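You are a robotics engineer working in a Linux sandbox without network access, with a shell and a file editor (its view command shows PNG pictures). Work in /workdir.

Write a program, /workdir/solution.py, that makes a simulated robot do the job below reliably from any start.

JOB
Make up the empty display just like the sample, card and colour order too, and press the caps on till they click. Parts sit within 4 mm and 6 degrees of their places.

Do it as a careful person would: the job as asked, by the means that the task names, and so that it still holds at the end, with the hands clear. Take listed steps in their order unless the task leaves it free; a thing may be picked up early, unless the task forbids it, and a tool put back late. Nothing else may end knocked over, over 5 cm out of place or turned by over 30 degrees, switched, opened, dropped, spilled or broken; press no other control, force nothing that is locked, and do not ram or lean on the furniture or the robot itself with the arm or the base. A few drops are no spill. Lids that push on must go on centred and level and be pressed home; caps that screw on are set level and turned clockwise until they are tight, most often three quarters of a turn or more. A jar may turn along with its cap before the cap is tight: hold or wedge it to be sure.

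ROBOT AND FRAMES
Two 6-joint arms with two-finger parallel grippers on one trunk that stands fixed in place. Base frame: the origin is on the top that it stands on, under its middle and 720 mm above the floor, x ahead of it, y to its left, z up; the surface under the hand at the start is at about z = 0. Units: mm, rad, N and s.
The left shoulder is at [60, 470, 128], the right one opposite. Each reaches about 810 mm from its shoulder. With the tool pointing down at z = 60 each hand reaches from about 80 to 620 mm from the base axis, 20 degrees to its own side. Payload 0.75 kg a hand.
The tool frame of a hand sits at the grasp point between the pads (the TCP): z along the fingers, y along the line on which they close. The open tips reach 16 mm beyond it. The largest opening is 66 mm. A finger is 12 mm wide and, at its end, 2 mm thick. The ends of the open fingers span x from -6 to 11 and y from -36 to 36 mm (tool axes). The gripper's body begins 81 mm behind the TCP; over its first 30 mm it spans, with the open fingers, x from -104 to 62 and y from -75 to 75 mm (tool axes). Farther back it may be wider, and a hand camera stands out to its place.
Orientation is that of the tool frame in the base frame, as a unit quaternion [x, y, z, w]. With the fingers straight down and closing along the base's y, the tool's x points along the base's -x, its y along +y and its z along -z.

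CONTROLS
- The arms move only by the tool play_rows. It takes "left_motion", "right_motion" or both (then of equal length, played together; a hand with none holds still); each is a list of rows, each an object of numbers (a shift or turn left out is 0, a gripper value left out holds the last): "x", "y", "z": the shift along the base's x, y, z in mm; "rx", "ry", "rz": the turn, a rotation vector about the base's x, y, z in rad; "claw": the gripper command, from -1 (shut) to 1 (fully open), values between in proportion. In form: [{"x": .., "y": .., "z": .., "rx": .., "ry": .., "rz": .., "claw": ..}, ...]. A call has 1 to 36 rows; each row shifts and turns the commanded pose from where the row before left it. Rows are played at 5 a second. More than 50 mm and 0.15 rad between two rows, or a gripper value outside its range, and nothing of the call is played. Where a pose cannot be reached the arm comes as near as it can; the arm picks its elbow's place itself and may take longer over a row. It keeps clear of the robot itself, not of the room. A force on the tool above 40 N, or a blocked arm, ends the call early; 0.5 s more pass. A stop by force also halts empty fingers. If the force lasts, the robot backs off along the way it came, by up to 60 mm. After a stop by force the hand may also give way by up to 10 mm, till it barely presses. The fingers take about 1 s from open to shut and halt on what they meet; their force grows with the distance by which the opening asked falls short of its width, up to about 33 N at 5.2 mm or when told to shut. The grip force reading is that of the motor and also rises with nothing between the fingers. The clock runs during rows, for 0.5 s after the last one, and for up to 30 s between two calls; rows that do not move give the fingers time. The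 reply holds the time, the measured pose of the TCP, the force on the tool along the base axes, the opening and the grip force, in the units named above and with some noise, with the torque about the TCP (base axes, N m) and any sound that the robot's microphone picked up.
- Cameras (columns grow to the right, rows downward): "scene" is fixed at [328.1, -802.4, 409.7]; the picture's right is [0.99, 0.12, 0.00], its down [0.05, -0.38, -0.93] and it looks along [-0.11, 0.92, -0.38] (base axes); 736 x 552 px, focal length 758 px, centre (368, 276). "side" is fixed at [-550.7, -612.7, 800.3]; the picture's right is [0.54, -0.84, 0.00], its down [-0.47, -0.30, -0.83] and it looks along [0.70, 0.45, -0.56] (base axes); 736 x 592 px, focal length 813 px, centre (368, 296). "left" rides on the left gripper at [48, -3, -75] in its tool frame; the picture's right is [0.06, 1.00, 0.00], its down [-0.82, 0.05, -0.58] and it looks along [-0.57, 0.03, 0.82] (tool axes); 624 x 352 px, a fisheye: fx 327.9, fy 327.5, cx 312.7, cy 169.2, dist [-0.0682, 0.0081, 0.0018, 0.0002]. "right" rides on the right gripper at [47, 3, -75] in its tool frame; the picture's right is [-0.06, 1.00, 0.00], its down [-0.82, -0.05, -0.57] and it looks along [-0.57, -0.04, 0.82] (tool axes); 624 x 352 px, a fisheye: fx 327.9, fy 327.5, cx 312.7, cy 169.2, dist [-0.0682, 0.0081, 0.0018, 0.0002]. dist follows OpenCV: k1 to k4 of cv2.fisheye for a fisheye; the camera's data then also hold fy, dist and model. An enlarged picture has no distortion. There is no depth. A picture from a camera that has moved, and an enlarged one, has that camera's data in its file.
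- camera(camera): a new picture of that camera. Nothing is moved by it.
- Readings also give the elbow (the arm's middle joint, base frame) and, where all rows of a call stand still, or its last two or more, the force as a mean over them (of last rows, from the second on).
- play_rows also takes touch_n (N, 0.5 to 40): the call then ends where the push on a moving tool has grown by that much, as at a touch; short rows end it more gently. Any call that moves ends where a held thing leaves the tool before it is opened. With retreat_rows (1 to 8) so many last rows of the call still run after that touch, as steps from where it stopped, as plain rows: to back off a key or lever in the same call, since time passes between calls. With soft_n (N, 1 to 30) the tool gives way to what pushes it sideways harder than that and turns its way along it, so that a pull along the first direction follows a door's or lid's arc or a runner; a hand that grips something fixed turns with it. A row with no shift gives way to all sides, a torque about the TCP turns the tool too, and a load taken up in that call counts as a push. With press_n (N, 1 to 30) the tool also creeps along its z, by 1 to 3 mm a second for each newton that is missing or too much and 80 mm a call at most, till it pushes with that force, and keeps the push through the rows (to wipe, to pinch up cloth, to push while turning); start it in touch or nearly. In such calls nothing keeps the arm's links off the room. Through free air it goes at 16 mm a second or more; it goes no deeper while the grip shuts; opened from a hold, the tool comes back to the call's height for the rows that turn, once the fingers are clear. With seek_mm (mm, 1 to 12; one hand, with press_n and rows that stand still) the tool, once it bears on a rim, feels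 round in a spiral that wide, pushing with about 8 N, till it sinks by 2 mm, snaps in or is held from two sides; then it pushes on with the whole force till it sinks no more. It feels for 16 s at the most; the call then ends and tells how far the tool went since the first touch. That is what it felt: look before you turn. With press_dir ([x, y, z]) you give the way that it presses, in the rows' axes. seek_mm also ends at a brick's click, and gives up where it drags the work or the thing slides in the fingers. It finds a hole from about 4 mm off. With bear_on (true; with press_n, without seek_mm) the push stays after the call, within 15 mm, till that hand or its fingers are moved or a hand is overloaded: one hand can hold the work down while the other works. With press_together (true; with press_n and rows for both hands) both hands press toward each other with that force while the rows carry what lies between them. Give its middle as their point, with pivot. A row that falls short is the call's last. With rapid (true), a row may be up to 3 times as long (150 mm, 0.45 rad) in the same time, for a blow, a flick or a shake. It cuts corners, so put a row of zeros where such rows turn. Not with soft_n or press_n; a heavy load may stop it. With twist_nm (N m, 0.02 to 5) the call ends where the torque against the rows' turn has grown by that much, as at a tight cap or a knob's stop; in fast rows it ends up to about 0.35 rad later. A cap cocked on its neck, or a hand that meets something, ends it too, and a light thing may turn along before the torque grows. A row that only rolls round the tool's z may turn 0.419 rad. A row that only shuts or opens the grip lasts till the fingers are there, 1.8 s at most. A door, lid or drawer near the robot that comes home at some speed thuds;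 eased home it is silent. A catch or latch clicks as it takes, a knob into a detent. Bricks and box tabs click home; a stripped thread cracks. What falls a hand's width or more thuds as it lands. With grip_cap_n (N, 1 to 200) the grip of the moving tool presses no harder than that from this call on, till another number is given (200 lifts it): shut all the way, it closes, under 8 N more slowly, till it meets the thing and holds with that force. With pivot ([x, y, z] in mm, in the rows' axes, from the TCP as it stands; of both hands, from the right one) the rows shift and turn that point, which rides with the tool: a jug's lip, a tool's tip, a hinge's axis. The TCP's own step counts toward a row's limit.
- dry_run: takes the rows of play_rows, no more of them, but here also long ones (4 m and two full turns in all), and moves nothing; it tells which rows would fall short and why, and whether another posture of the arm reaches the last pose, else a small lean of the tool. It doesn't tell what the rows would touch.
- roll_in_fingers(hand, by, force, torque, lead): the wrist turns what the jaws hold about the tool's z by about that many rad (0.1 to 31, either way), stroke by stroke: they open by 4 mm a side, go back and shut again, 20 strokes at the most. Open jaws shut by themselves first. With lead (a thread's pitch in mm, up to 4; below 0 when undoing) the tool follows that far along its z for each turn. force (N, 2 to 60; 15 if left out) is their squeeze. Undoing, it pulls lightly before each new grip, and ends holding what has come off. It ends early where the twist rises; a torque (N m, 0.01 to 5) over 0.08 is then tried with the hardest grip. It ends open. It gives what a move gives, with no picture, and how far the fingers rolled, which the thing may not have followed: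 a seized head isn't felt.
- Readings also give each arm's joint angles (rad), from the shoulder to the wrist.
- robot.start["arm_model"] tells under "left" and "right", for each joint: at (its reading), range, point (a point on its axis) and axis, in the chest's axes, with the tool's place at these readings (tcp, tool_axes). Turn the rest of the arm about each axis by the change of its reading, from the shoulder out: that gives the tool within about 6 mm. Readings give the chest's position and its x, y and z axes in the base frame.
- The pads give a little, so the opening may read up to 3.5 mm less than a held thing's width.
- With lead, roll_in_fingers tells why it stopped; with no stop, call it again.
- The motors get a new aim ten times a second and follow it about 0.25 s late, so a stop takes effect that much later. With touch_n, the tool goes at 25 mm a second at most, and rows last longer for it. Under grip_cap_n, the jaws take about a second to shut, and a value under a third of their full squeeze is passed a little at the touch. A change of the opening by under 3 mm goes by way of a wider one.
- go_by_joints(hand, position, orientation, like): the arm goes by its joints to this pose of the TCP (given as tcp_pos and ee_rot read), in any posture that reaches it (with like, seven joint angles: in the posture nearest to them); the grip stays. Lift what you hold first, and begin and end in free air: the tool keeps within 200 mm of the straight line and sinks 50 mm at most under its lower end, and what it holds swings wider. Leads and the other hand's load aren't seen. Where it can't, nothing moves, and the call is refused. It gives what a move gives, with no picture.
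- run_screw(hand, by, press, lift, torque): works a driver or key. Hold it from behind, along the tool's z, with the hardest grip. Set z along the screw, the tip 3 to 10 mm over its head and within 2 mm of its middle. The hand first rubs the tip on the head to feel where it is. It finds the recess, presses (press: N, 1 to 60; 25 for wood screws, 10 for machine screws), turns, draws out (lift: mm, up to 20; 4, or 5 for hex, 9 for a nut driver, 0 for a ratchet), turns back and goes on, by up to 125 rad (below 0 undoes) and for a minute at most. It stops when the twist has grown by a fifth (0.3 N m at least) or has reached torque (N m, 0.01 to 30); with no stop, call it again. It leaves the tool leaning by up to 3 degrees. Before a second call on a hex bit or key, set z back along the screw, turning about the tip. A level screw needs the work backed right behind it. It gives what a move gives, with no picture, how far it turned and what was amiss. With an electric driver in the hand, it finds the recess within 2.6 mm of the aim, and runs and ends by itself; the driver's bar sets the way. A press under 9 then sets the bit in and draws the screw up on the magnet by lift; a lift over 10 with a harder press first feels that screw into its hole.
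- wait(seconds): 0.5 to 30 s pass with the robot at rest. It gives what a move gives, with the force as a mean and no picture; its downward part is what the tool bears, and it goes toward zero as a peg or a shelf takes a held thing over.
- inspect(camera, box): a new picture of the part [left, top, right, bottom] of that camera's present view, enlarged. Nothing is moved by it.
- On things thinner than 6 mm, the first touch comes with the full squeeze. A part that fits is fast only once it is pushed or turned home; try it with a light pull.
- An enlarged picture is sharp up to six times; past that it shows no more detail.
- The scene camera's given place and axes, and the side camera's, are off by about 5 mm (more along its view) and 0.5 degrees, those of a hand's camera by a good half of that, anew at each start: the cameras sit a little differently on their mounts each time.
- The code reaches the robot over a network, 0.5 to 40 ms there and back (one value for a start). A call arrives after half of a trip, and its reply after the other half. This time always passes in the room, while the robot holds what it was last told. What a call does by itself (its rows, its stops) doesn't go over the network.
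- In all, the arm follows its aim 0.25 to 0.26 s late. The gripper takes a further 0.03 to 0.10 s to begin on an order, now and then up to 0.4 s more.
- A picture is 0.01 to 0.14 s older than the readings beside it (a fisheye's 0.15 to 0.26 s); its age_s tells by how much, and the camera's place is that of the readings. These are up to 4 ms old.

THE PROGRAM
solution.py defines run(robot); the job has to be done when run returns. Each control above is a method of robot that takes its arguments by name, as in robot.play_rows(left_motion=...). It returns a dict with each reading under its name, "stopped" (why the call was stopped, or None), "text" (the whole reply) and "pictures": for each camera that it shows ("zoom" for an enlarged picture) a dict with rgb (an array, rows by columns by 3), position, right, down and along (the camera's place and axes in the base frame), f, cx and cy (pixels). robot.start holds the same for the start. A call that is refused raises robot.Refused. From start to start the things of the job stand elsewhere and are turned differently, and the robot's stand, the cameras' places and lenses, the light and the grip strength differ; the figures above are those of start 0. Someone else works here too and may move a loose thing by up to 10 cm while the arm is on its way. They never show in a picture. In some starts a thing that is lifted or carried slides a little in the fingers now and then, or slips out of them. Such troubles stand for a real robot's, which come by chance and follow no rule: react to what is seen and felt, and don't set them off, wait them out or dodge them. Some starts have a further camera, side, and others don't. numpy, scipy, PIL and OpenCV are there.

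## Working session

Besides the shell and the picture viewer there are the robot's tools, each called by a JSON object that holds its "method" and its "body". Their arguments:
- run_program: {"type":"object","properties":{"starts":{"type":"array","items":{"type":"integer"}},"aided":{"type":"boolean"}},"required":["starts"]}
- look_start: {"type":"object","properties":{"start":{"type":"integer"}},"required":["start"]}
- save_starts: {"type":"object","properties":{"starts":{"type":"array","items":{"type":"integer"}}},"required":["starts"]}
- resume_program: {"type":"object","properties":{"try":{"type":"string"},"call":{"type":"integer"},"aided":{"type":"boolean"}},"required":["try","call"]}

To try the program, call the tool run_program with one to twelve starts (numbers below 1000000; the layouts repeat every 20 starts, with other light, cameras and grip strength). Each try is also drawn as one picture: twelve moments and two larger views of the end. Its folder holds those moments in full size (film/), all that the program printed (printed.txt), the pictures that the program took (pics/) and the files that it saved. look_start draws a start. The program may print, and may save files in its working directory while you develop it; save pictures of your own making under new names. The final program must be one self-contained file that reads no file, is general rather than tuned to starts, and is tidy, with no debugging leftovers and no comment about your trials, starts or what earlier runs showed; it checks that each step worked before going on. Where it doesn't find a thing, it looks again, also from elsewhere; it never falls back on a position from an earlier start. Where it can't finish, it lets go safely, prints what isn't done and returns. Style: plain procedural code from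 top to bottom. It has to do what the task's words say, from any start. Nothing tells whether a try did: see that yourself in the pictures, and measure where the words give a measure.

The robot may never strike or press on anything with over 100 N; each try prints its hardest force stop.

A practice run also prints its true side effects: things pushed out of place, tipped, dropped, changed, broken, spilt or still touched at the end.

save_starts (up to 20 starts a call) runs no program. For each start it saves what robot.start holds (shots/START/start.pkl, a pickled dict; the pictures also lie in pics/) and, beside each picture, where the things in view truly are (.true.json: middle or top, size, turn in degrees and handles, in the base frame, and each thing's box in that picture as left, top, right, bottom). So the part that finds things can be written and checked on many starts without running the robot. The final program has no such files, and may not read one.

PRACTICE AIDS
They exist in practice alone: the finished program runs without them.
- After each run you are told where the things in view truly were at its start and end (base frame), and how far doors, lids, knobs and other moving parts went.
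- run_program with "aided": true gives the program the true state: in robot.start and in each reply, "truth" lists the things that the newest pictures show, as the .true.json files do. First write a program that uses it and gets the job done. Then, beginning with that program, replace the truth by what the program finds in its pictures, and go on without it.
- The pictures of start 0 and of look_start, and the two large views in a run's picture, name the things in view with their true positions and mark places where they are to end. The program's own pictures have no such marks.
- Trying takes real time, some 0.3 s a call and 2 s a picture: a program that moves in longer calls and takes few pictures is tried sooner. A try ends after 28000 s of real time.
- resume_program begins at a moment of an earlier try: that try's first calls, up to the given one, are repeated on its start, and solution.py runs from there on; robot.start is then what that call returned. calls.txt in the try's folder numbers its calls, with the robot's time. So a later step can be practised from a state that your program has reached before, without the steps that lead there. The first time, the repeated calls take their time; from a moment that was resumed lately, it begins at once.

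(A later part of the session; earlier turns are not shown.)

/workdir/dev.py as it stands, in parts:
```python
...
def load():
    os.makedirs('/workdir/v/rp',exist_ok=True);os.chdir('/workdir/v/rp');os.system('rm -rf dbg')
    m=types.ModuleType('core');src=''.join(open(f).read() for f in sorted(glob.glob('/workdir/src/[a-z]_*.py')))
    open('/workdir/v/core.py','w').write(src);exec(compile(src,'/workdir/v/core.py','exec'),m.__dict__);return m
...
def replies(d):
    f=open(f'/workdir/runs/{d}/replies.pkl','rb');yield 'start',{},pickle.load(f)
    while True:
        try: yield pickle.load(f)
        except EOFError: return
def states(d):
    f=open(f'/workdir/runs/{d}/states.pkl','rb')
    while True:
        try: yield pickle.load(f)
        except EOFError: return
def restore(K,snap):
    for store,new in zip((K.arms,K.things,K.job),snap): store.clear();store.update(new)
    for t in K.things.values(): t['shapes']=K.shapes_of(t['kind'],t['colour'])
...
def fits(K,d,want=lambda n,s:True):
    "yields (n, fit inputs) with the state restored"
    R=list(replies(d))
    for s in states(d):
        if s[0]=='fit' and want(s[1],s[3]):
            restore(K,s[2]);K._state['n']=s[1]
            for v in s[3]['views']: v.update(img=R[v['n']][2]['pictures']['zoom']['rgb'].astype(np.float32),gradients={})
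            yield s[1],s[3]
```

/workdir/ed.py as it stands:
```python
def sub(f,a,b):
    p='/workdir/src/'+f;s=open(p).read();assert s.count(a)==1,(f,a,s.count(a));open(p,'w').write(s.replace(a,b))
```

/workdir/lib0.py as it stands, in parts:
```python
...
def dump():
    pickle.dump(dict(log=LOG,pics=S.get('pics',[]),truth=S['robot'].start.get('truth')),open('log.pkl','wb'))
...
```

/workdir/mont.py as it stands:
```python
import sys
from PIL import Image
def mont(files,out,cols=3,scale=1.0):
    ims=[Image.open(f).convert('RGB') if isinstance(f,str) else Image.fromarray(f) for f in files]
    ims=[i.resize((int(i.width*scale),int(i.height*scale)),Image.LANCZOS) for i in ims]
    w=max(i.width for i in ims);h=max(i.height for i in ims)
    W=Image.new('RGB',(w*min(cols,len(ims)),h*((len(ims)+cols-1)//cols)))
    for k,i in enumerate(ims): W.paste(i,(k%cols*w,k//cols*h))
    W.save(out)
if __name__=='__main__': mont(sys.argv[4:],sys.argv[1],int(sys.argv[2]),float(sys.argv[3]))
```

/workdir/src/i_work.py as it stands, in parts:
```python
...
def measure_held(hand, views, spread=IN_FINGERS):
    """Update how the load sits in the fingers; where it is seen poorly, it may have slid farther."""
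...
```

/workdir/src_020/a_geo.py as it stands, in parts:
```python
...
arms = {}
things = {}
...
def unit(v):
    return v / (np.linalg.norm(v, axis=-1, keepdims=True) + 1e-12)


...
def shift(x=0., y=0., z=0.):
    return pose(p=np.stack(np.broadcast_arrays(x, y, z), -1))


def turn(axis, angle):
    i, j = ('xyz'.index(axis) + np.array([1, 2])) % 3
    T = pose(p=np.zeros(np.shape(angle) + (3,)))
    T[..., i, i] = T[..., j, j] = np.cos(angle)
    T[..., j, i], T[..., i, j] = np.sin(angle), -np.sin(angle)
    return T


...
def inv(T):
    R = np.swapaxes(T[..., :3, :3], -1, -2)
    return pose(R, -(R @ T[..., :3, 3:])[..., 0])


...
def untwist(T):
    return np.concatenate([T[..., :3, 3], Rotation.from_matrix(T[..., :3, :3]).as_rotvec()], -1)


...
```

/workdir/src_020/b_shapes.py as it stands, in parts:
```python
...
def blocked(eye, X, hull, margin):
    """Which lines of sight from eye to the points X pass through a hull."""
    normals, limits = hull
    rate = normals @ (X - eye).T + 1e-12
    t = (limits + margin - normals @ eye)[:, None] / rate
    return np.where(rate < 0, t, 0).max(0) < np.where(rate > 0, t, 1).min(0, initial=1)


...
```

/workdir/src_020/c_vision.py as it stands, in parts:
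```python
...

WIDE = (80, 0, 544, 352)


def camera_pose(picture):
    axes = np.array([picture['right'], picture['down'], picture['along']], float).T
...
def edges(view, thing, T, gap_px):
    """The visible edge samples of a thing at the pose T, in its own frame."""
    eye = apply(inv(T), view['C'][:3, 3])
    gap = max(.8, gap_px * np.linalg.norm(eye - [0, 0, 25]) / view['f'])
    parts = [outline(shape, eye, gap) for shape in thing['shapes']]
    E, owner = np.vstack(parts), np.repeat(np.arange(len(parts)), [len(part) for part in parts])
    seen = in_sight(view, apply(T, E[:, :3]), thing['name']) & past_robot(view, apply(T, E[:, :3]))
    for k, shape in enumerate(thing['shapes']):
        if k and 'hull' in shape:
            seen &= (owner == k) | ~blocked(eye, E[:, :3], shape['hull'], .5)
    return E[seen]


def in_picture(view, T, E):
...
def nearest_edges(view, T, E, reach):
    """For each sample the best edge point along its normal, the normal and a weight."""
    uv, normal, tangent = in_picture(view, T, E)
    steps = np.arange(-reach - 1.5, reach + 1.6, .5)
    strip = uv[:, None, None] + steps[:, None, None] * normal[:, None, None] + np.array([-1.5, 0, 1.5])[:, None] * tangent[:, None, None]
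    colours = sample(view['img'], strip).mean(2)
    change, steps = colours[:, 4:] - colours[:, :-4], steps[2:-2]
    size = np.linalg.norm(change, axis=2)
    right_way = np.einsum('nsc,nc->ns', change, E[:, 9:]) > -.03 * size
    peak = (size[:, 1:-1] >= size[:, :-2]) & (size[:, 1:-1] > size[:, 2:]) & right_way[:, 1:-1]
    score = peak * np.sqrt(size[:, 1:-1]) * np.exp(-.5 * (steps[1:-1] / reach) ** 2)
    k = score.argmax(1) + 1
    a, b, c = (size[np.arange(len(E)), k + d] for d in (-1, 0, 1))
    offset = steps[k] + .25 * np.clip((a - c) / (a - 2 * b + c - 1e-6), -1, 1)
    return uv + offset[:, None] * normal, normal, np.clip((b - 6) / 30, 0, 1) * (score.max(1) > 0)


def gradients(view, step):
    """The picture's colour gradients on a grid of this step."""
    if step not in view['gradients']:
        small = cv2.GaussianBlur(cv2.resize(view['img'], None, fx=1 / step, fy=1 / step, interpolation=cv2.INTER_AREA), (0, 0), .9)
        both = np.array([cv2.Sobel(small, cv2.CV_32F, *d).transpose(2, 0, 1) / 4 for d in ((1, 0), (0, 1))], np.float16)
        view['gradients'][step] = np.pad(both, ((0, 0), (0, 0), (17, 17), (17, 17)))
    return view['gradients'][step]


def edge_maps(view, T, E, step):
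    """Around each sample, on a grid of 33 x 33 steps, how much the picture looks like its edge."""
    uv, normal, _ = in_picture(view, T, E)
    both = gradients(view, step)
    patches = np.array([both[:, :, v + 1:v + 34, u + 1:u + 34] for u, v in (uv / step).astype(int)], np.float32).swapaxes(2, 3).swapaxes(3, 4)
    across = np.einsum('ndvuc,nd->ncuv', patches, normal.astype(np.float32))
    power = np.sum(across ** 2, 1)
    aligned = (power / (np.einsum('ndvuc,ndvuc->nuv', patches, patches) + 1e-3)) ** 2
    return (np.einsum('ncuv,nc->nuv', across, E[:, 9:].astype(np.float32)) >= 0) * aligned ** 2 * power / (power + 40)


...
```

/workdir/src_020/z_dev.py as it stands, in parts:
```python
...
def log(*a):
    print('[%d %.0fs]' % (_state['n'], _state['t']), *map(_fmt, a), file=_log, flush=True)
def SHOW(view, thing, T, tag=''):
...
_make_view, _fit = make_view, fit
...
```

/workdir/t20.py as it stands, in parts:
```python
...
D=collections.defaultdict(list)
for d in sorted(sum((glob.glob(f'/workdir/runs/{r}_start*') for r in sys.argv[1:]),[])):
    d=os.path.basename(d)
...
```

View /workdir/v/m.jpg

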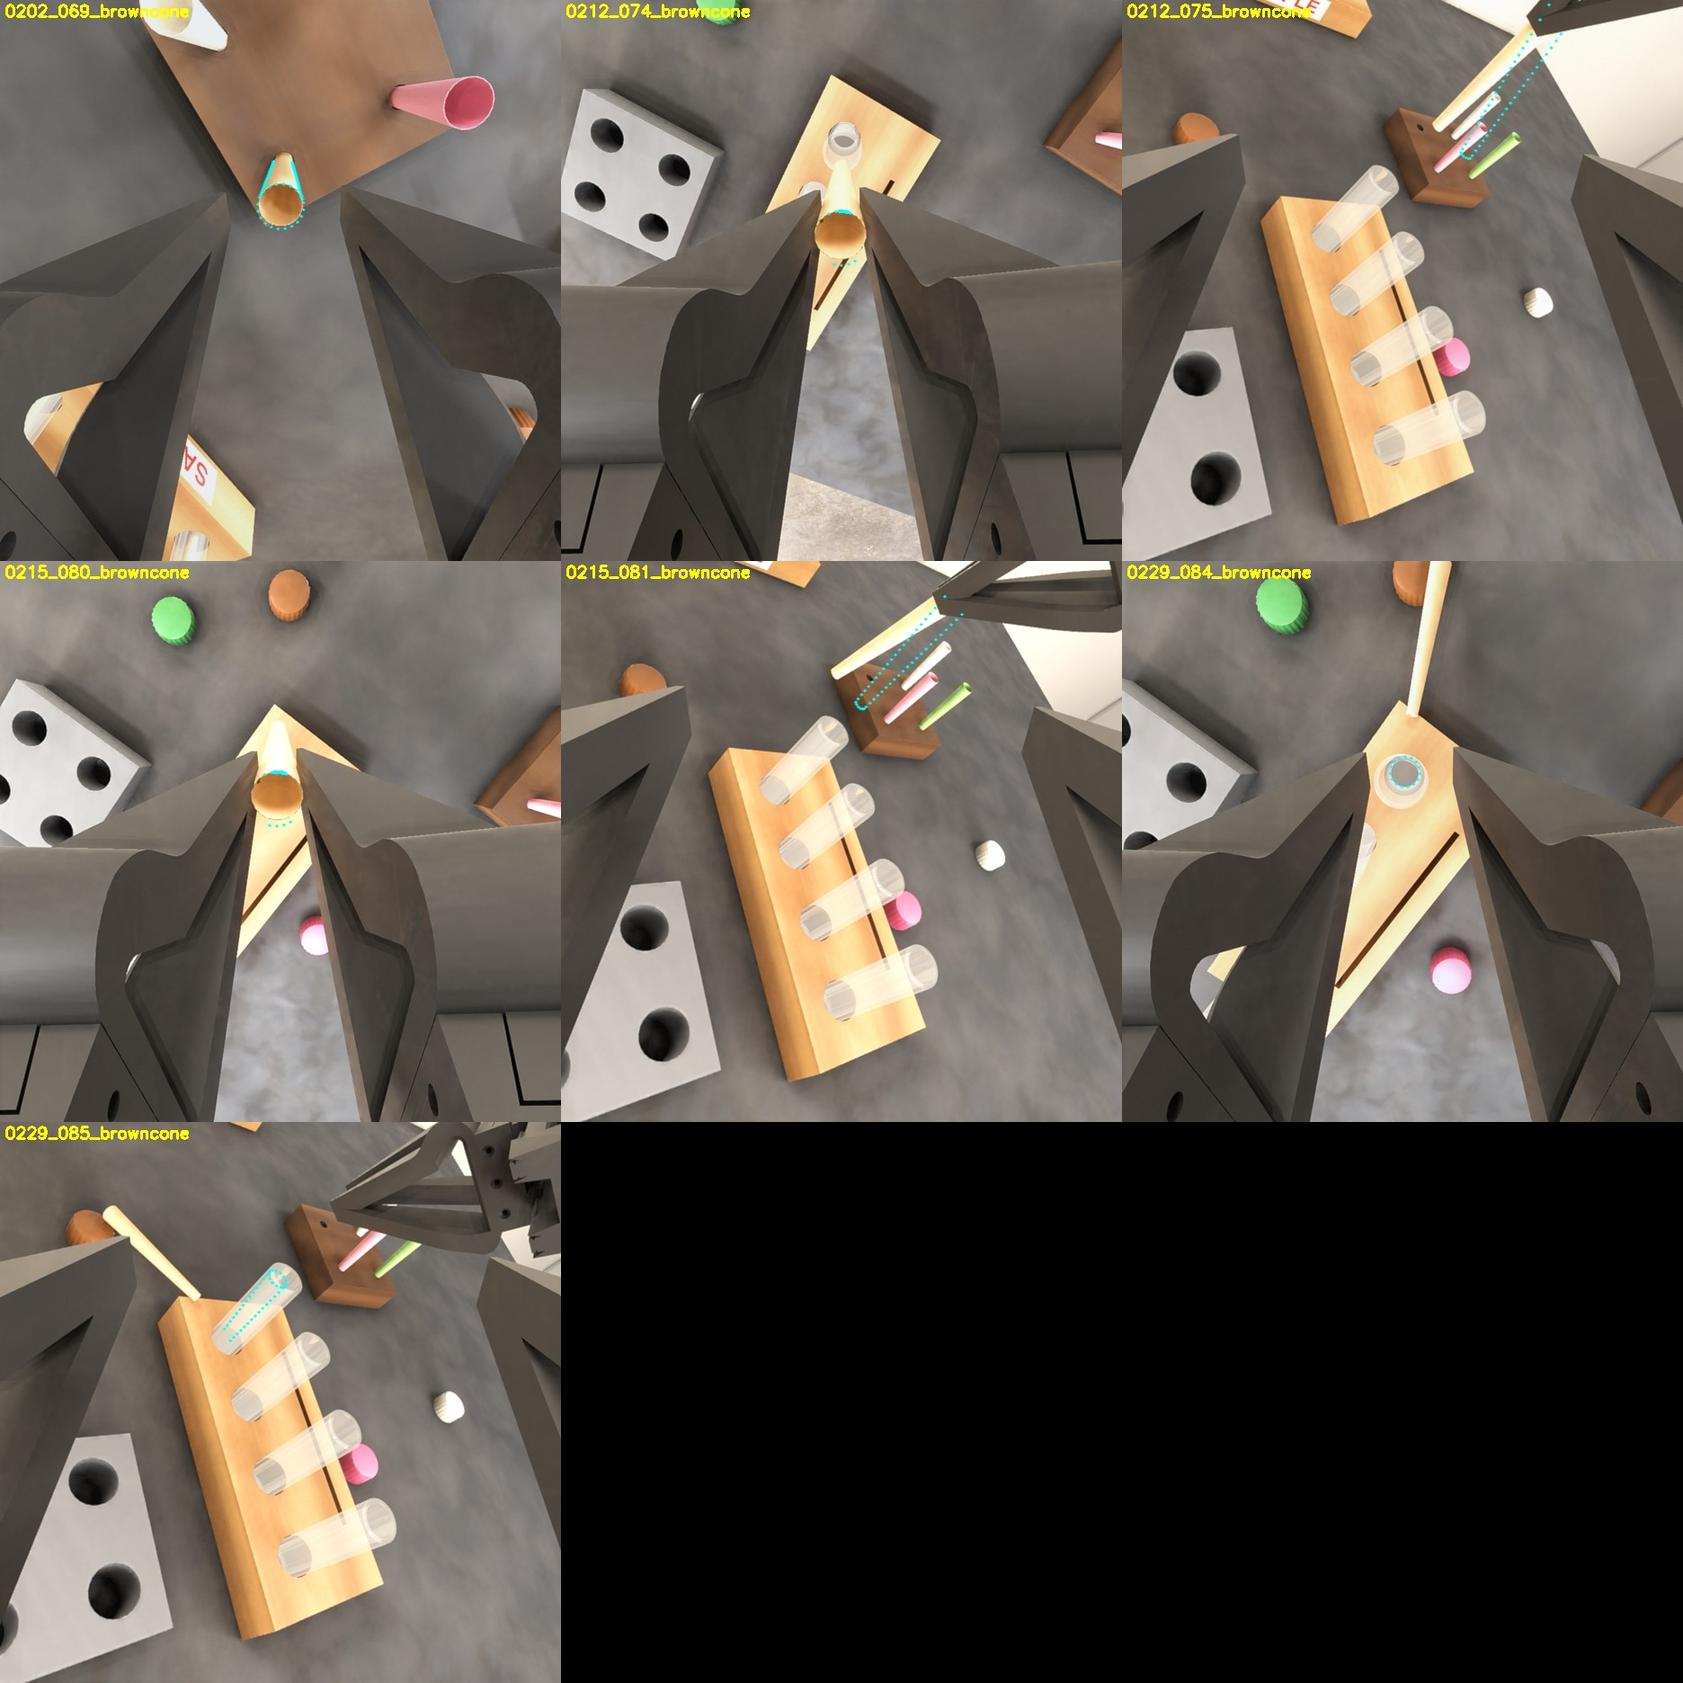

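```bash
cd /workdir && cat > t21.py <<'E'
from dev import *
K=load()
out=[]
for i,(n,s) in enumerate(fits(K,'021_start27',lambda n,s:n==212 and 'cone' in s['name'])):
    th=K.things[s['name']]
    st=th['T'] if s['start'] is None else s['start']
    r=K._fit(th,s['views'],s['spread'],s['frame'],s['start'])
    print(n,s['by'],r['share'],r['count'],K.untwist(K.inv(th['T'])@r['T'])*np.repeat([1,57.3],3),[len(K.edges(v,th,r['T'],4)) for v in s['views']])
    if i==0:
        for v in s['views']: K.SHOW(v,th,st,'start');K.SHOW(v,th,r['T'],'fit')
mont('/workdir/v/m.jpg',2,1.2,sorted(glob.glob('dbg/*')))
E
grep -n "def mont" -A3 mont.py; python3 t21.py
```

```text
3:def mont(files,out,cols=3,scale=1.0):
4-    ims=[Image.open(f).convert('RGB') if isinstance(f,str) else Image.fromarray(f) for f in files]
5-    ims=[i.resize((int(i.width*scale),int(i.height*scale)),Image.LANCZOS) for i in ims]
6-    w=max(i.width for i in ims);h=max(i.height for i in ims)
212 fit/measure_held/measure_at_seat 0.34545454545454546 165 [-0.08 -0.15  0.44  0.05  0.06 -0.  ] [81, 85]
212 fit/measure_held/measure_at_seat 0.34545454545454546 165 [-0.08 -0.15  0.44  0.05  0.06 -0.  ] [81, 85]
212 fit/measure_held/measure_at_seat 0.3473053892215569 167 [-0.07 -0.16  0.6   0.07  0.02  0.  ] [81, 86]
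212 fit/measure_held/measure_at_seat 0.19886363636363635 176 [ 5.16 10.71 -2.11  1.99 -0.93 -0.  ] [74, 102]
212 fit/measure_held/measure_at_seat 0.2737430167597765 179 [ 0.21 -0.01 -7.02 -0.07 -0.1  -0.  ] [85, 92]
212 fit/measure_held/measure_at_seat 0.25625 160 [-0.1  -0.03  4.45  0.79 -0.3  -0.  ] [82, 76]
212 fit/measure_held/measure_at_seat 0.14457831325301204 166 [-1.5  -3.2   0.36 -3.96  1.97  0.01] [81, 85]
212 fit/measure_held/measure_at_seat 0.6233183856502242 223 [ 9.9  18.58  3.45 12.89 -6.71 -0.1 ] [139, 83]Traceback (most recent call last):
  File "/workdir/t21.py", line 11, in <module>
    mont('/workdir/v/m.jpg',2,1.2,sorted(glob.glob('dbg/*')))
    ~~~~^^^^^^^^^^^^^^^^^^^^^^^^^^^^^^^^^^^^^^^^^^^^^^^^^^^^^
  File "/workdir/mont.py", line 4, in mont
    ims=[Image.open(f).convert('RGB') if isinstance(f,str) else Image.fromarray(f) for f in files]
         ~~~~~~~~~~^^^
    fp = builtins.open(filename, "rb")
IsADirectoryError: [Errno 21] Is a directory: '/'
```

```bash
cd /workdir && python3 mont.py v/m.jpg 2 1.2 v/rp/dbg/*
```

```text
(no output)
```

View /workdir/v/m.jpg

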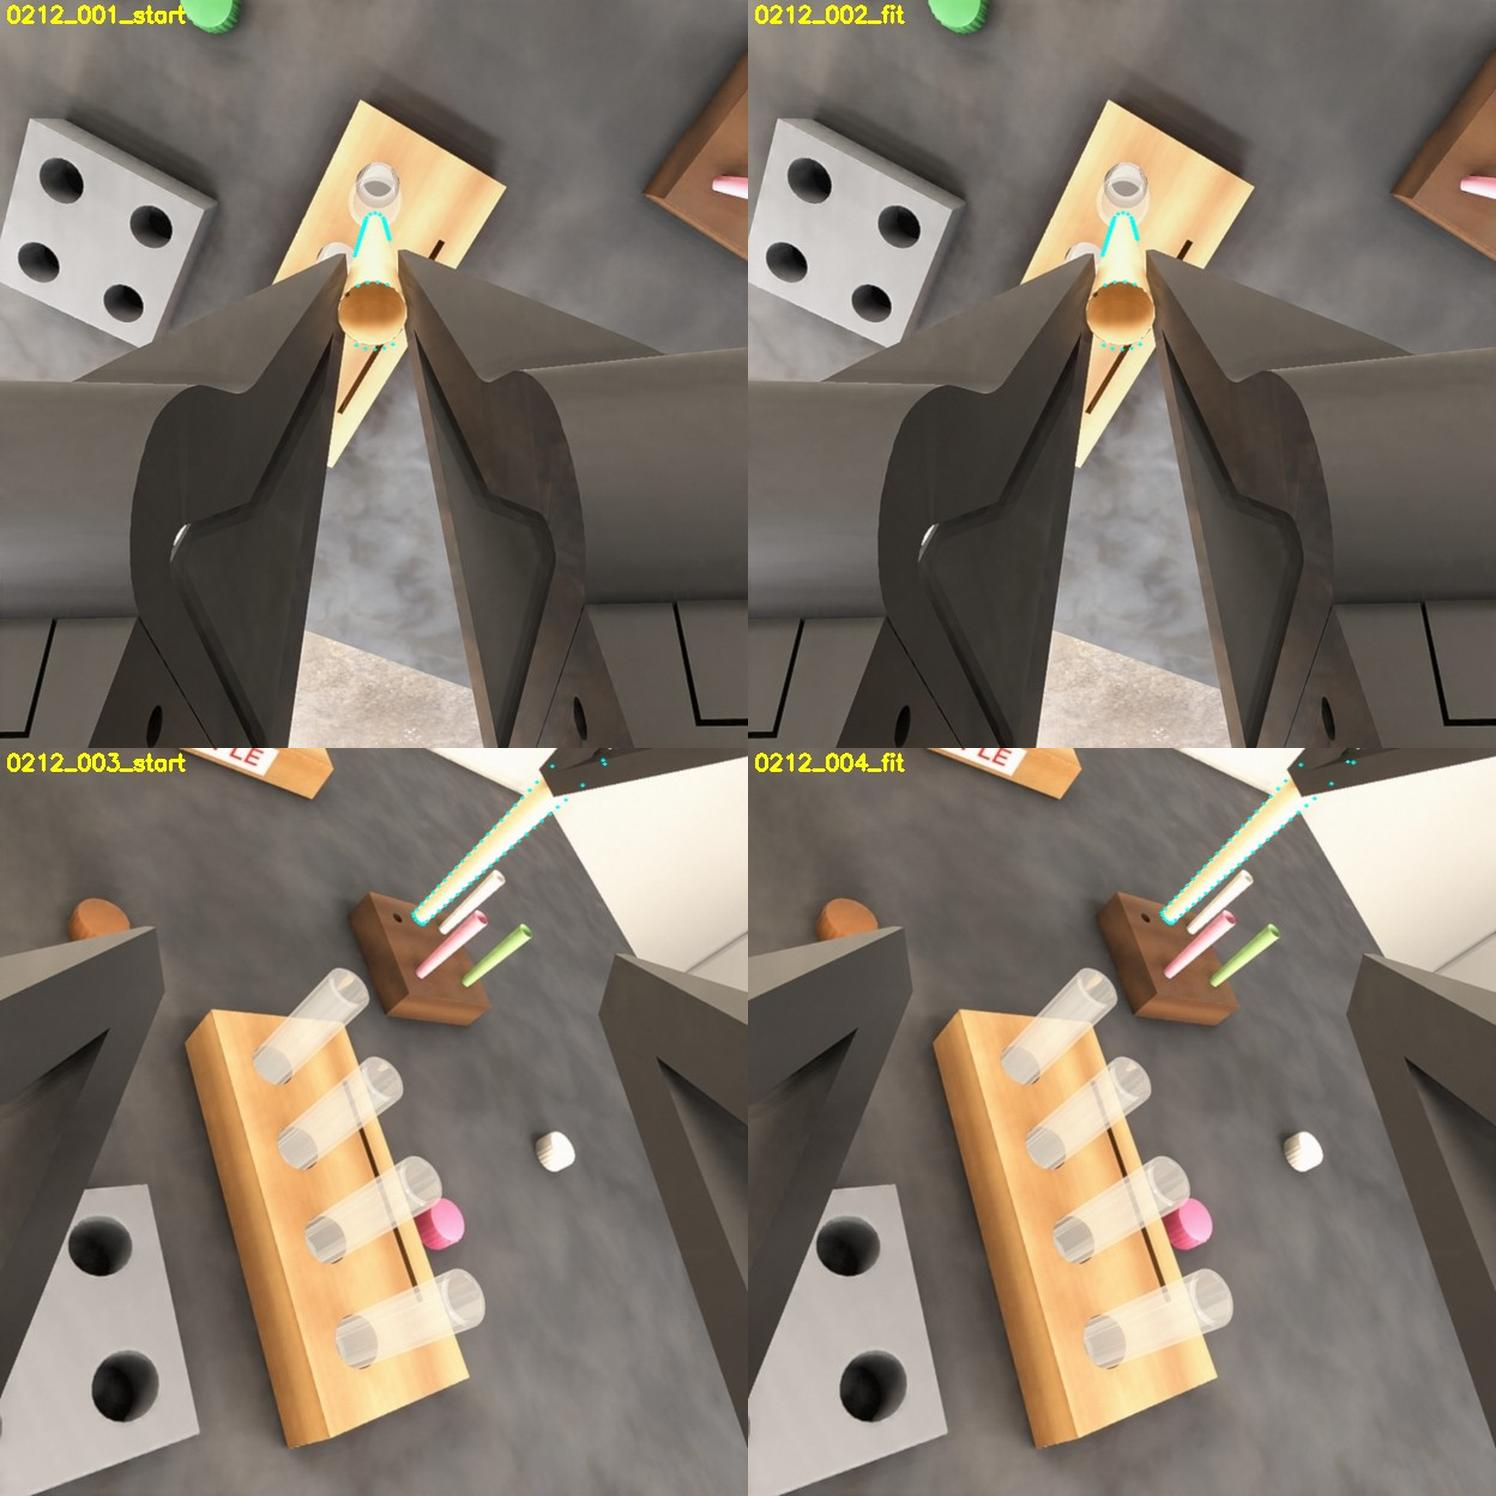

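```bash
cd /workdir && cat > t22.py <<'E'
import glob,re,sys,numpy as np
rows=[]
for f in sorted(sum([glob.glob(f'runs/{r}_start*/log.txt') for r in sys.argv[1:]],[])):
    k=0
    for l in open(f):
        if 'gripped' in l: k=0
        m=re.match(r'\[(\d+) .*held (.*?) (\d\.\d+) (\d+) \[(.*)\]',l)
        if m:
            v=np.array(m[5].split(),float);rows.append((f.split('/')[1],int(m[1]),m[2],k,float(m[3]),v));k+=1
for kind in ('tube','cone','cap','card'):
    for first in (1,0):
        R=[r for r in rows if kind in r[2] and (r[3]==0)==first]
        size=lambda r:max(np.linalg.norm(r[5][:3])/(1 if kind=='cap' else 2),np.linalg.norm(r[5][3:5])/1.5)
        print(kind,first,len(R),np.percentile([size(r) for r in R],[50,90,97]).round(2))
        for r in sorted(R,key=size)[-4:]: print('   ',*r)
E
python3 t22.py 017 018 021; grep -h wider runs/021_*/log.txt
```

```text
tube 1 128 [0.89 1.26 1.75]
    021_start29 188 tube 4 0 0.59 [-1.49 -3.44  1.65 -2.28  0.54 -0.03]
    018_start9 171 tube 4 0 0.57 [ 2.15 -1.66  3.53 -0.37 -0.8   0.03]
    021_start23 55 tube 1 0 0.29 [-2.81 -9.62 -0.74 -5.3   1.67 -0.03]
    021_start26 166 tube 4 0 0.65 [ 0.33 16.16  2.96  9.89 -0.02 -0.02]
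tube 0 190 [0.29 1.24 2.13]
    018_start9 301 tube 4 10 0.56 [-0.03  4.98 -7.46  3.18 -0.16 -0.05]
    021_start23 67 tube 1 2 0.57 [ 2.89  9.96  3.01  6.54 -1.9   0.01]
    017_start3 139 tube 1 3 0.78 [-1.6  -7.23  7.93 -5.32  1.29 -0.04]
    021_start26 169 tube 4 1 0.54 [  0.92 -15.83   1.71 -10.05  -0.64   0.08]
cone 1 128 [0.82 1.55 2.36]
    021_start24 282 green cone 0 0.67 [ 0.48 -0.37  5.31 -0.38  0.22 -0.01]
    021_start30 253 pink cone 0 0.85 [ 0.19  0.11  6.02  1.24 -0.35 -0.  ]
    021_start30 278 white cone 0 0.37 [-0.52 -5.24 -3.56  1.29 -0.22 -0.01]
    021_start27 212 brown cone 0 0.62 [ 9.9  18.58  3.45 12.89 -6.71 -0.1 ]
cone 0 1 [0.28 0.28 0.28]
    021_start27 215 brown cone 1 0.63 [ 0.39 -0.39 -0.04 -0.15 -0.13 -0.01]
cap 1 127 [1.27 2.4  3.29]
    018_start15 366 white cap 0 0.47 [ 2.08 -0.62  2.51 -0.05  0.03 -0.01]
    017_start5 325 brown cap 0 0.54 [-0.26  0.1  -3.31  1.96  0.19 -0.  ]
    017_start0 375 white cap 0 0.63 [ 0.4  -0.32  2.96  3.18 -5.18  0.02]
    018_start19 423 white cap 0 0.37 [ -2.61   2.89 -17.11   4.79   6.34  -0.04]
cap 0 131 [0.26 0.77 3.93]
    018_start15 372 white cap 1 0.64 [ 0.25 -0.53  1.97 -0.34  6.82 -0.01]
    017_start1 384 pink cap 2 0.7 [-0.6   1.94  1.98 17.38  5.66 -0.  ]
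    018_start18 443 white cap 1 0.6 [ 2.500e-01 -1.340e+00 -1.430e+00 -2.014e+01 -5.300e-01 -1.000e-02]
    018_start19 432 white cap 2 0.65 [ 9.000e-02 -1.300e-01  1.673e+01 -9.800e-01 -1.450e+00  1.000e-02]
card 1 36 [1.16 2.15 2.77]
    021_start30 468 card 0 0.85 [ 0.09  0.68 -4.51  0.07  0.3   0.04]
    021_start29 485 card 0 0.82 [-1.42 -1.76 -4.17 -0.86  0.39  0.08]
    018_start22 437 card 0 1.0 [-1.1  -1.1  -5.36 -0.34 -0.02  0.13]
    021_start32 465 card 0 0.72 [ 5.59 -2.51 -3.67 -0.96 -0.99  0.81]
card 0 108 [0.67 2.71 3.84]
    018_start17 607 card 5 0.84 [-7.69 -0.8   1.03 -0.35  3.2  -0.13]
    018_start13 483 card 3 0.87 [-7.74 -0.76  0.94 -0.27  3.42  0.14]
    021_start21 492 card 2 0.67 [ 8.41 -0.19  0.39 -0.1  -3.57 -0.03]
    018_start13 471 card 2 0.87 [-8.98  0.35  0.46  0.1   3.89 -0.23]
[56 132s]   wider 0.48 (0.48 0.49 0.47 0.47 0.49 0.47 0.49)
[187 326s]   wider 0.53 (0.53 0.51 0.52 0.52 0.50 0.52 0.54)
[193 333s]   wider 0.51 (0.53 0.55 0.54 0.54 0.50 0.53 0.52)
[55 134s]   wider 0.51 (0.51 0.52 0.52 0.49 0.52 0.51 0.54)
[223 418s]   wider 0.51 (0.51 0.55 0.55 0.55 0.55 0.55 0.58)
[55 134s]   wider 0.29 (0.29 0.15 0.24 0.15 0.22 0.11 0.32)
[58 139s]   wider 0.20 (0.20 0.49 0.20 0.29 0.22 0.20 0.21)
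[67 149s]   wider 0.44 (0.56 0.57 0.32 0.40 0.57 0.56 0.52)
[96 199s]   wider 0.48 (0.48 0.48 0.48 0.49 0.48 0.49 0.48)
[282 485s]   wider 0.55 (0.55 0.55 0.33 0.36 0.67 0.22 0.41)
[55 133s]   wider 0.54 (0.54 0.52 0.54 0.53 0.54 0.54 0.54)
[186 321s]   wider 0.53 (0.53 0.52 0.42 0.52 0.53 0.49 0.52)
[54 129s]   wider 0.39 (0.39 0.41 0.40 0.39 0.40 0.40 0.28)
[132 259s]   wider 0.53 (0.53 0.37 0.54 0.54 0.30 0.29 0.54)
[166 314s]   wider 0.45 (0.45 0.45 0.40 0.34 0.31 0.65 0.28)
[169 317s]   wider 0.54 (0.54 0.25 0.59 0.39 0.55 0.59 0.54)
[55 133s]   wider 0.54 (0.54 0.54 0.51 0.55 0.52 0.53 0.58)
[93 196s]   wider 0.52 (0.52 0.51 0.52 0.52 0.51 0.51 0.52)
[128 250s]   wider 0.50 (0.50 0.51 0.53 0.46 0.52 0.59 0.46)
[135 258s]   wider 0.54 (0.60 0.62 0.59 0.62 0.59 0.59 0.60)
[169 302s]   wider 0.45 (0.45 0.42 0.50 0.45 0.45 0.44 0.25)
[212 371s]   wider 0.35 (0.35 0.35 0.20 0.27 0.26 0.14 0.62)
[158 276s]   wider 0.53 (0.53 0.54 0.51 0.44 0.53 0.37 0.53)
[229 373s]   wider 0.34 (0.34 0.37 0.33 0.33 0.33 0.34 0.37)
[322 534s]   wider 0.52 (0.52 0.82 0.45 0.46 0.79 0.46 0.82)
[54 126s]   wider 0.52 (0.52 0.52 0.52 0.43 0.53 0.54 0.53)
[89 172s]   wider 0.51 (0.51 0.52 0.49 0.51 0.48 0.49 0.50)
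[130 227s]   wider 0.52 (0.52 0.54 0.59 0.59 0.52 0.56 0.57)
[253 411s]   wider 0.54 (0.54 0.79 0.38 0.43 0.85 0.59 0.10)
[278 453s]   wider 0.19 (0.19 0.10 0.37 0.21 0.34 0.10 0.34)
[54 136s]   wider 0.36 (0.36 0.21 0.30 0.27 0.36 0.32 0.21)
[61 144s]   wider 0.54 (0.54 0.54 0.60 0.52 0.57 0.49 0.58)
[93 200s]   wider 0.33 (0.33 0.34 0.30 0.32 0.28 0.33 0.42)
[142 283s]   wider 0.50 (0.50 0.45 0.50 0.49 0.51 0.51 0.25)
```

```bash
cd /workdir && python3 mont.py v/m.jpg 4 0.75 $(ls runs/021_start23/dbg/0055*tube* runs/021_start26/dbg/0166*tube4* runs/018_start19/dbg/0423*cap* runs/021_start30/dbg/0278*cone* runs/021_start31/dbg/0054*tube* runs/021_start30/dbg/0253*cone*)
```

```text
(no output)
```

View /workdir/v/m.jpg

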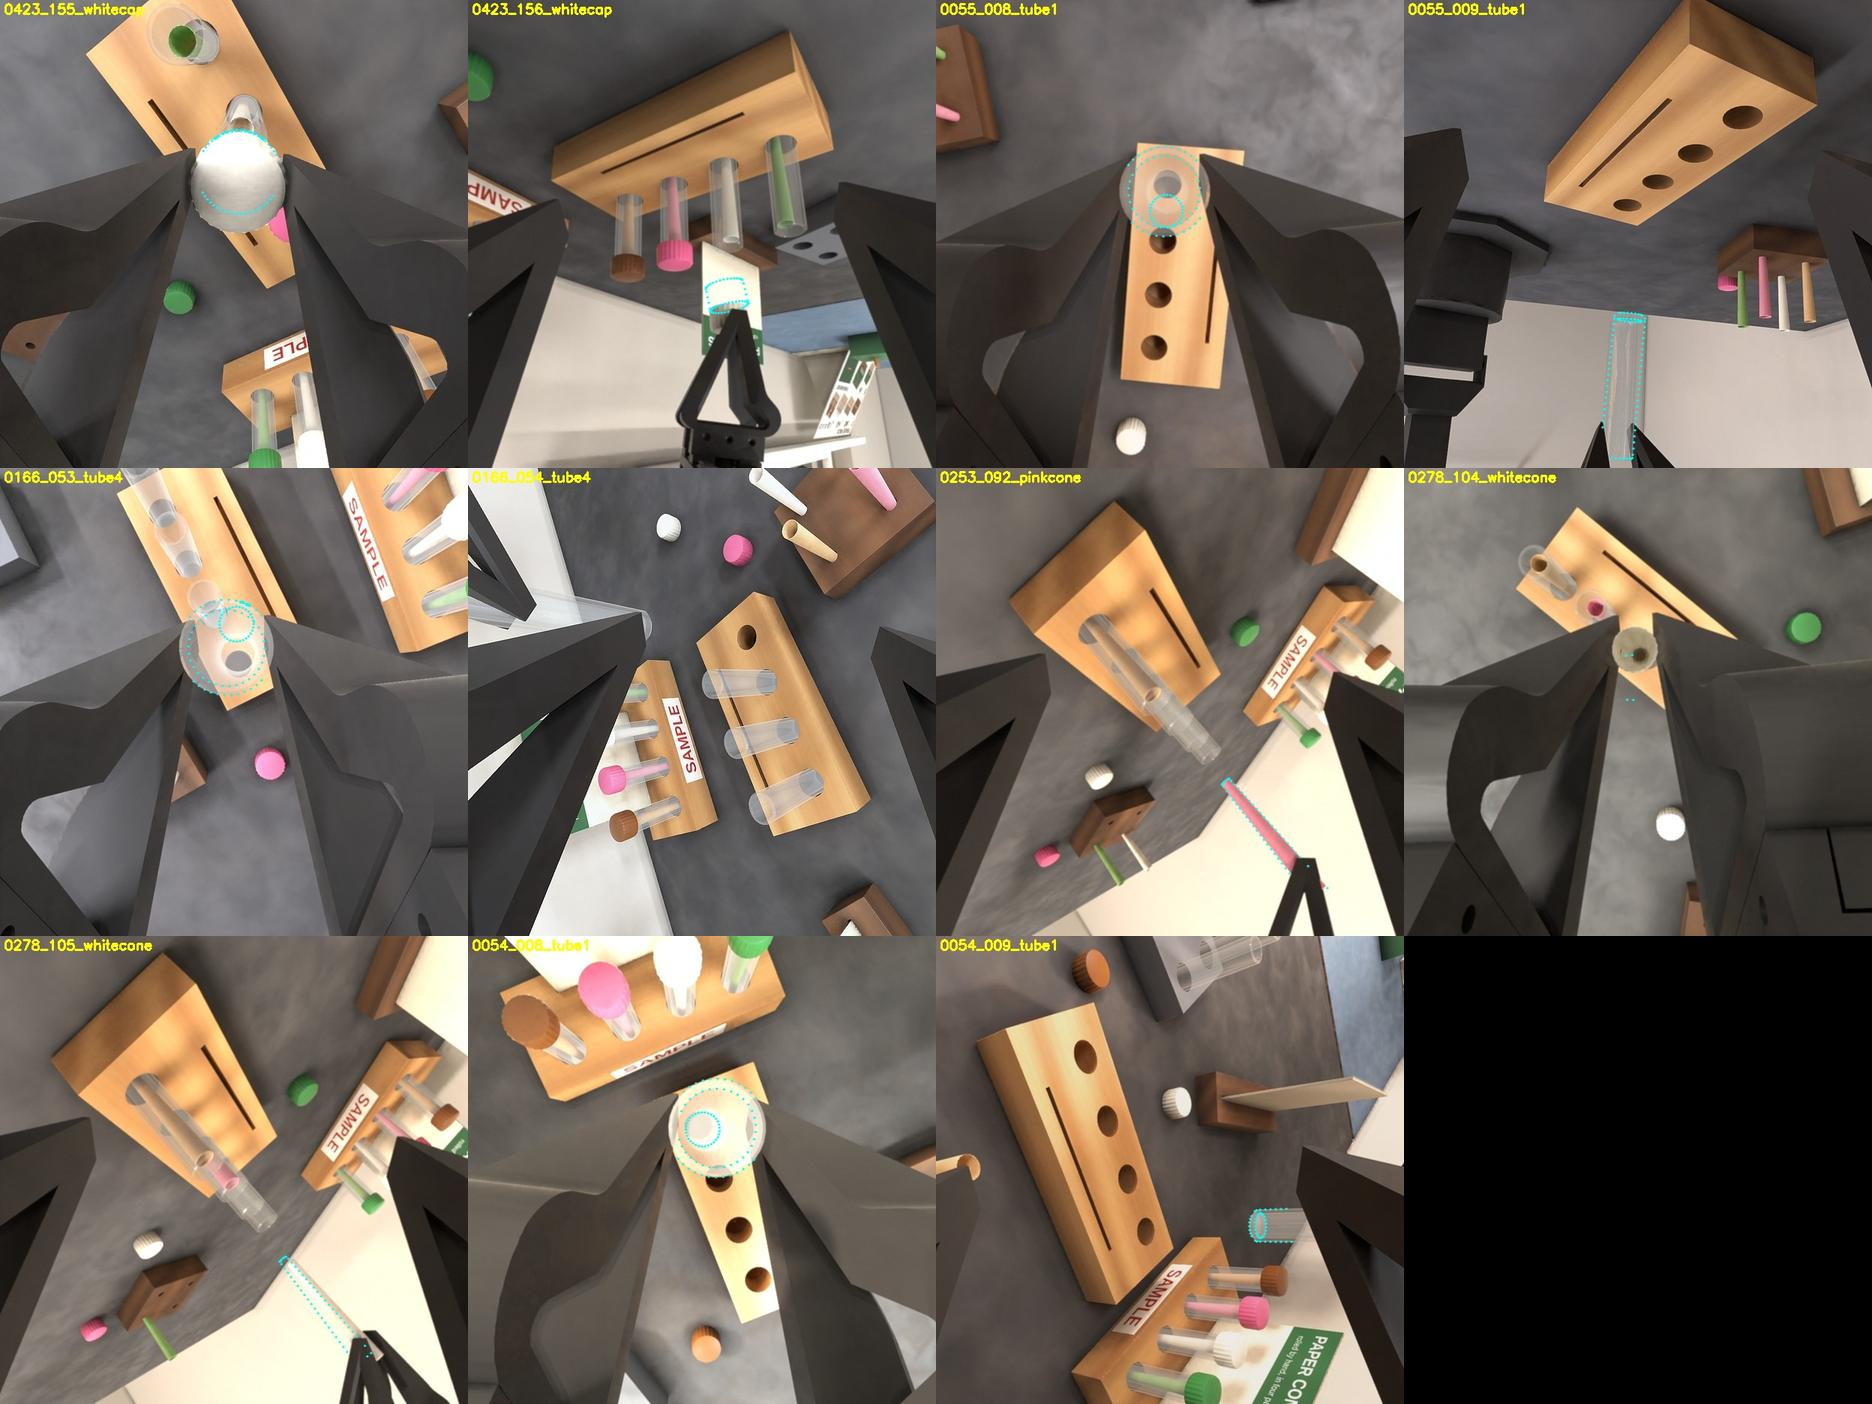

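```bash
cd /workdir && cat > mkheld.py <<'E'
"collect the first in-finger measurement of each carry into v/held/*.pkl"
from dev import *
import copy
K=load();os.makedirs('/workdir/v/held',exist_ok=True)
for d in sorted(sum([glob.glob(f'/workdir/runs/{r}_start*') for r in sys.argv[1:]],[])):
    d=os.path.basename(d);R=list(replies(d));out=[];seen={}
    for s in states(d):
        if s[0]=='fit' and s[3]['by'].startswith('fit/measure_held') and s[3]['start'] is None:
            k=seen[s[3]['name']]=seen.get(s[3]['name'],-1)+1
            if k<2:
                for v in s[3]['views']: v.update(img=R[v['n']][2]['pictures']['zoom']['rgb'])
                out.append((d,s[1],k,s[2],s[3]))
    pickle.dump(out,open(f'/workdir/v/held/{d}.pkl','wb'))
E
cat > t23.py <<'E'
"benchmark of measure_held: t23.py tag [kinds] [perturbations]"
from dev import *
import multiprocessing as mp,copy,zlib
cv2.setNumThreads(1)
K=load();K.fit=K._fit;SHOW=K.SHOW;K.SHOW=lambda *a,**k:None;K.log=lambda *a:None
tag=sys.argv[1];kinds=sys.argv[2].split(',');NP=int(sys.argv[3])
def one(f):
    res=[]
    for d,n,k,snap,s in pickle.load(open(f,'rb')):
        kind=snap[1][s['name']]['kind']
        if kind not in kinds or k: continue
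        for v in s['views']: v.update(img=v['img'].astype(np.float32),gradients={})
        rng=np.random.default_rng(zlib.crc32(f'{d}{n}'.encode()));rows=[]
        for p in range(NP+1):
            restore(K,copy.deepcopy(snap));th=K.things[s['name']];hand=th['on'];arm=K.arms[hand];h0=arm['hold']
            if p:
                G=K.shift(*K.GRIP_POINT);x,z,a=rng.uniform(-1,1,3)*((4,4,.15) if kind in('cap','cone') else (6,8,.15))
                arm['hold']=G@K.shift(x,0,z)@K.turn('y',a)@K.inv(G)@h0
            try: K.measure_held(hand,s['views'],s['spread']);off=K.untwist(K.inv(h0)@arm['hold'])
            except K.Trouble: off=np.full(6,np.nan)
            rows.append(off)
        res.append((d,n,s['name'],kind,np.array(rows)))
    return res
if __name__=='__main__':
    t=time.time()
    with mp.get_context('fork').Pool(2) as P: res=sum(P.map(one,sorted(glob.glob('/workdir/v/held/*.pkl')),1),[])
    pickle.dump(res,open(f'/workdir/v/bench_{tag}.pkl','wb'))
    for kind in kinds:
        R=[r for r in res if r[3]==kind];A=np.array([r[4] for r in R]);lat=np.hypot(A[...,0],A[...,1])
        print(kind,len(R),'plain: lat',np.nanpercentile(lat[:,0],[50,90,97]).round(1),'>4:',(lat[:,0]>4).sum(),'z>6:',(abs(A[:,0,2])>6).sum(),'trouble',np.isnan(lat[:,0]).sum(),end=' ')
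        if NP:
            D=A[:,1:]-A[:,:1];l=np.hypot(D[...,0],D[...,1])
            print('| slid: lat>3: %.3f'%(l>3).mean(),'lat>6: %.3f'%(l>6).mean(),'z>4: %.3f'%(abs(D[...,2])>4).mean(),'trouble %.3f'%np.isnan(l).mean(),end='')
        print();print('    ',[(r[0][1:3]+'s'+r[0][9:],r[1],round(float(x),1)) for r,x,z in zip(R,lat[:,0],A[:,0,2]) if not x<4 or abs(z)>6])
    print('time',int(time.time()-t))
E
export OMP_NUM_THREADS=1 OPENBLAS_NUM_THREADS=1; time python3 mkheld.py 017 018 021; du -sh v/held; df -h . | tail -1; python3 t23.py base tube,cone,cap,card 2
```

```text
1.4G	v/held
/dev/vda        252G   14G   68G  17% /
tube 128 plain: lat [1.1 2.1 2.8] >4: 2 z>6: 1 trouble 0 | slid: lat>3: 0.031 lat>6: 0.020 z>4: 0.020 trouble 0.004
     [('18s12', 55, 1.0), ('21s23', 55, 10.0), ('21s26', 166, 16.2)]
cone 128 plain: lat [0.9 2.3 2.7] >4: 2 z>6: 1 trouble 0 | slid: lat>3: 0.016 lat>6: 0.012 z>4: 0.066 trouble 0.004
     [('21s27', 212, 21.1), ('21s30', 253, 0.2), ('21s30', 278, 5.3)]
cap 127 plain: lat [0.6 1.3 1.8] >4: 0 z>6: 0 trouble 0 | slid: lat>3: 0.000 lat>6: 0.000 z>4: 0.004 trouble 0.000
     []
card 32 plain: lat [1.5 3.  3.5] >4: 1 z>6: 0 trouble 0 | slid: lat>3: 0.156 lat>6: 0.031 z>4: 0.094 trouble 0.000
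     [('21s32', 465, 6.1)]
time 115
real	0m12.222s
user	0m6.270s
sys	0m4.425s
```

```bash
cd /workdir && export OMP_NUM_THREADS=1 OPENBLAS_NUM_THREADS=1; python3 - <<'E'
from ed import sub
sub('c_vision.py', '''    right_way = np.einsum('nsc,nc->ns', change, E[:, 9:]) > -.03 * size
''', '''    right_way = (np.einsum('nsc,nc->ns', change, E[:, 9:]) > -.03 * size) | (colours[:, :-4].min(2) > PALE)
''')
sub('c_vision.py', '''WIDE = (80, 0, 544, 352)
''', '''WIDE = (80, 0, 544, 352)
# Against a background as pale as this, a thing's tint says nothing.
PALE = 150
''')
sub('c_vision.py', '''            seen &= (owner == k) | ~blocked(eye, E[:, :3], shape['hull'], .5)
    return E[seen]
''', '''            seen &= (owner == k) | ~blocked(eye, E[:, :3], shape['hull'], .5)
    foreshortening = np.linalg.norm(np.cross(E[:, 3:6], unit(E[:, :3] - eye)), axis=1)
    return E[np.diff(np.round(np.cumsum(seen * foreshortening)), prepend=0) > 0]
''')
E
sed -n '/^def gradients/,/^def rough_fit/p' src/c_vision.py | head -5;  python3 t23.py a tube,cone,cap,card 2
```

```text
def gradients(view, step):
    """The picture's colour gradients on a grid of this step."""
    if step not in view['gradients']:
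        small = cv2.GaussianBlur(cv2.resize(view['img'], None, fx=1 / step, fy=1 / step, interpolation=cv2.INTER_AREA), (0, 0), .9)
        both = np.array([cv2.Sobel(small, cv2.CV_32F, *d).transpose(2, 0, 1) / 4 for d in ((1, 0), (0, 1))], np.float16)
tube 128 plain: lat [0.9 1.7 2.3] >4: 1 z>6: 0 trouble 0 | slid: lat>3: 0.004 lat>6: 0.000 z>4: 0.016 trouble 0.000
     [('21s23', 55, 9.9)]
cone 128 plain: lat [0.8 1.8 2.5] >4: 0 z>6: 1 trouble 0 | slid: lat>3: 0.020 lat>6: 0.004 z>4: 0.059 trouble 0.000
     [('17s1', 209, 0.6)]
cap 127 plain: lat [0.6 1.3 1.7] >4: 0 z>6: 0 trouble 0 | slid: lat>3: 0.000 lat>6: 0.000 z>4: 0.000 trouble 0.000
     []
card 32 plain: lat [1.5 3.  3.2] >4: 0 z>6: 0 trouble 0 | slid: lat>3: 0.125 lat>6: 0.047 z>4: 0.094 trouble 0.000
     []
time 88
```

```bash
cd /workdir && export OMP_NUM_THREADS=1 OPENBLAS_NUM_THREADS=1; python3 - <<'E'
from ed import sub
sub('c_vision.py', '''    """The picture's colour gradients on a grid of this step."""
''', '''    """The picture's colour gradients on a grid of this step, and where it is pale on either side."""
''')
sub('c_vision.py', '''        view['gradients'][step] = np.pad(both, ((0, 0), (0, 0), (17, 17), (17, 17)))
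''', '''        pale = cv2.erode(small.min(2), np.ones((3, 3))) > .8 * PALE
        view['gradients'][step] = np.pad(both, ((0, 0), (0, 0), (17, 17), (17, 17))), np.pad(pale, 17)
''')
sub('c_vision.py', '''    both = gradients(view, step)
    patches = np.array([both[:, :, v + 1:v + 34, u + 1:u + 34] for u, v in (uv / step).astype(int)], np.float32).swapaxes(2, 3).swapaxes(3, 4)
''', '''    both, pale = (np.array([image[..., v + 1:v + 34, u + 1:u + 34].T for u, v in (uv / step).astype(int)]) for image in gradients(view, step))
    patches = both.astype(np.float32)
''')
sub('c_vision.py', '''    across = np.einsum('ndvuc,nd->ncuv', patches, normal.astype(np.float32))
    power = np.sum(across ** 2, 1)
    aligned = (power / (np.einsum('ndvuc,ndvuc->nuv', patches, patches) + 1e-3)) ** 2
    return (np.einsum('ncuv,nc->nuv', across, E[:, 9:].astype(np.float32)) >= 0) * aligned ** 2 * power / (power + 40)
''', '''    across = np.einsum('nuvcd,nd->ncuv', patches, normal.astype(np.float32))
    power = np.sum(across ** 2, 1)
    aligned = (power / (np.einsum('nuvcd,nuvcd->nuv', patches, patches) + 1e-3)) ** 2
    right_way = np.einsum('ncuv,nc->nuv', across, E[:, 9:].astype(np.float32)) >= 0
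    return (right_way | pale) * aligned ** 2 * power / (power + 40)
''')
E
python3 t23.py b tube,cone,cap,card 2
```

```text
tube 128 plain: lat [0.9 1.7 2.2] >4: 0 z>6: 0 trouble 0 | slid: lat>3: 0.004 lat>6: 0.004 z>4: 0.035 trouble 0.000
     []
cone 128 plain: lat [0.8 1.8 2.5] >4: 0 z>6: 1 trouble 0 | slid: lat>3: 0.012 lat>6: 0.004 z>4: 0.043 trouble 0.000
     [('21s29', 322, 1.4)]
cap 127 plain: lat [0.6 1.3 1.7] >4: 0 z>6: 0 trouble 0 | slid: lat>3: 0.000 lat>6: 0.000 z>4: 0.000 trouble 0.000
     []
card 32 plain: lat [1.5 3.  3.2] >4: 0 z>6: 0 trouble 0 | slid: lat>3: 0.125 lat>6: 0.047 z>4: 0.094 trouble 0.000
     []
time 120
```

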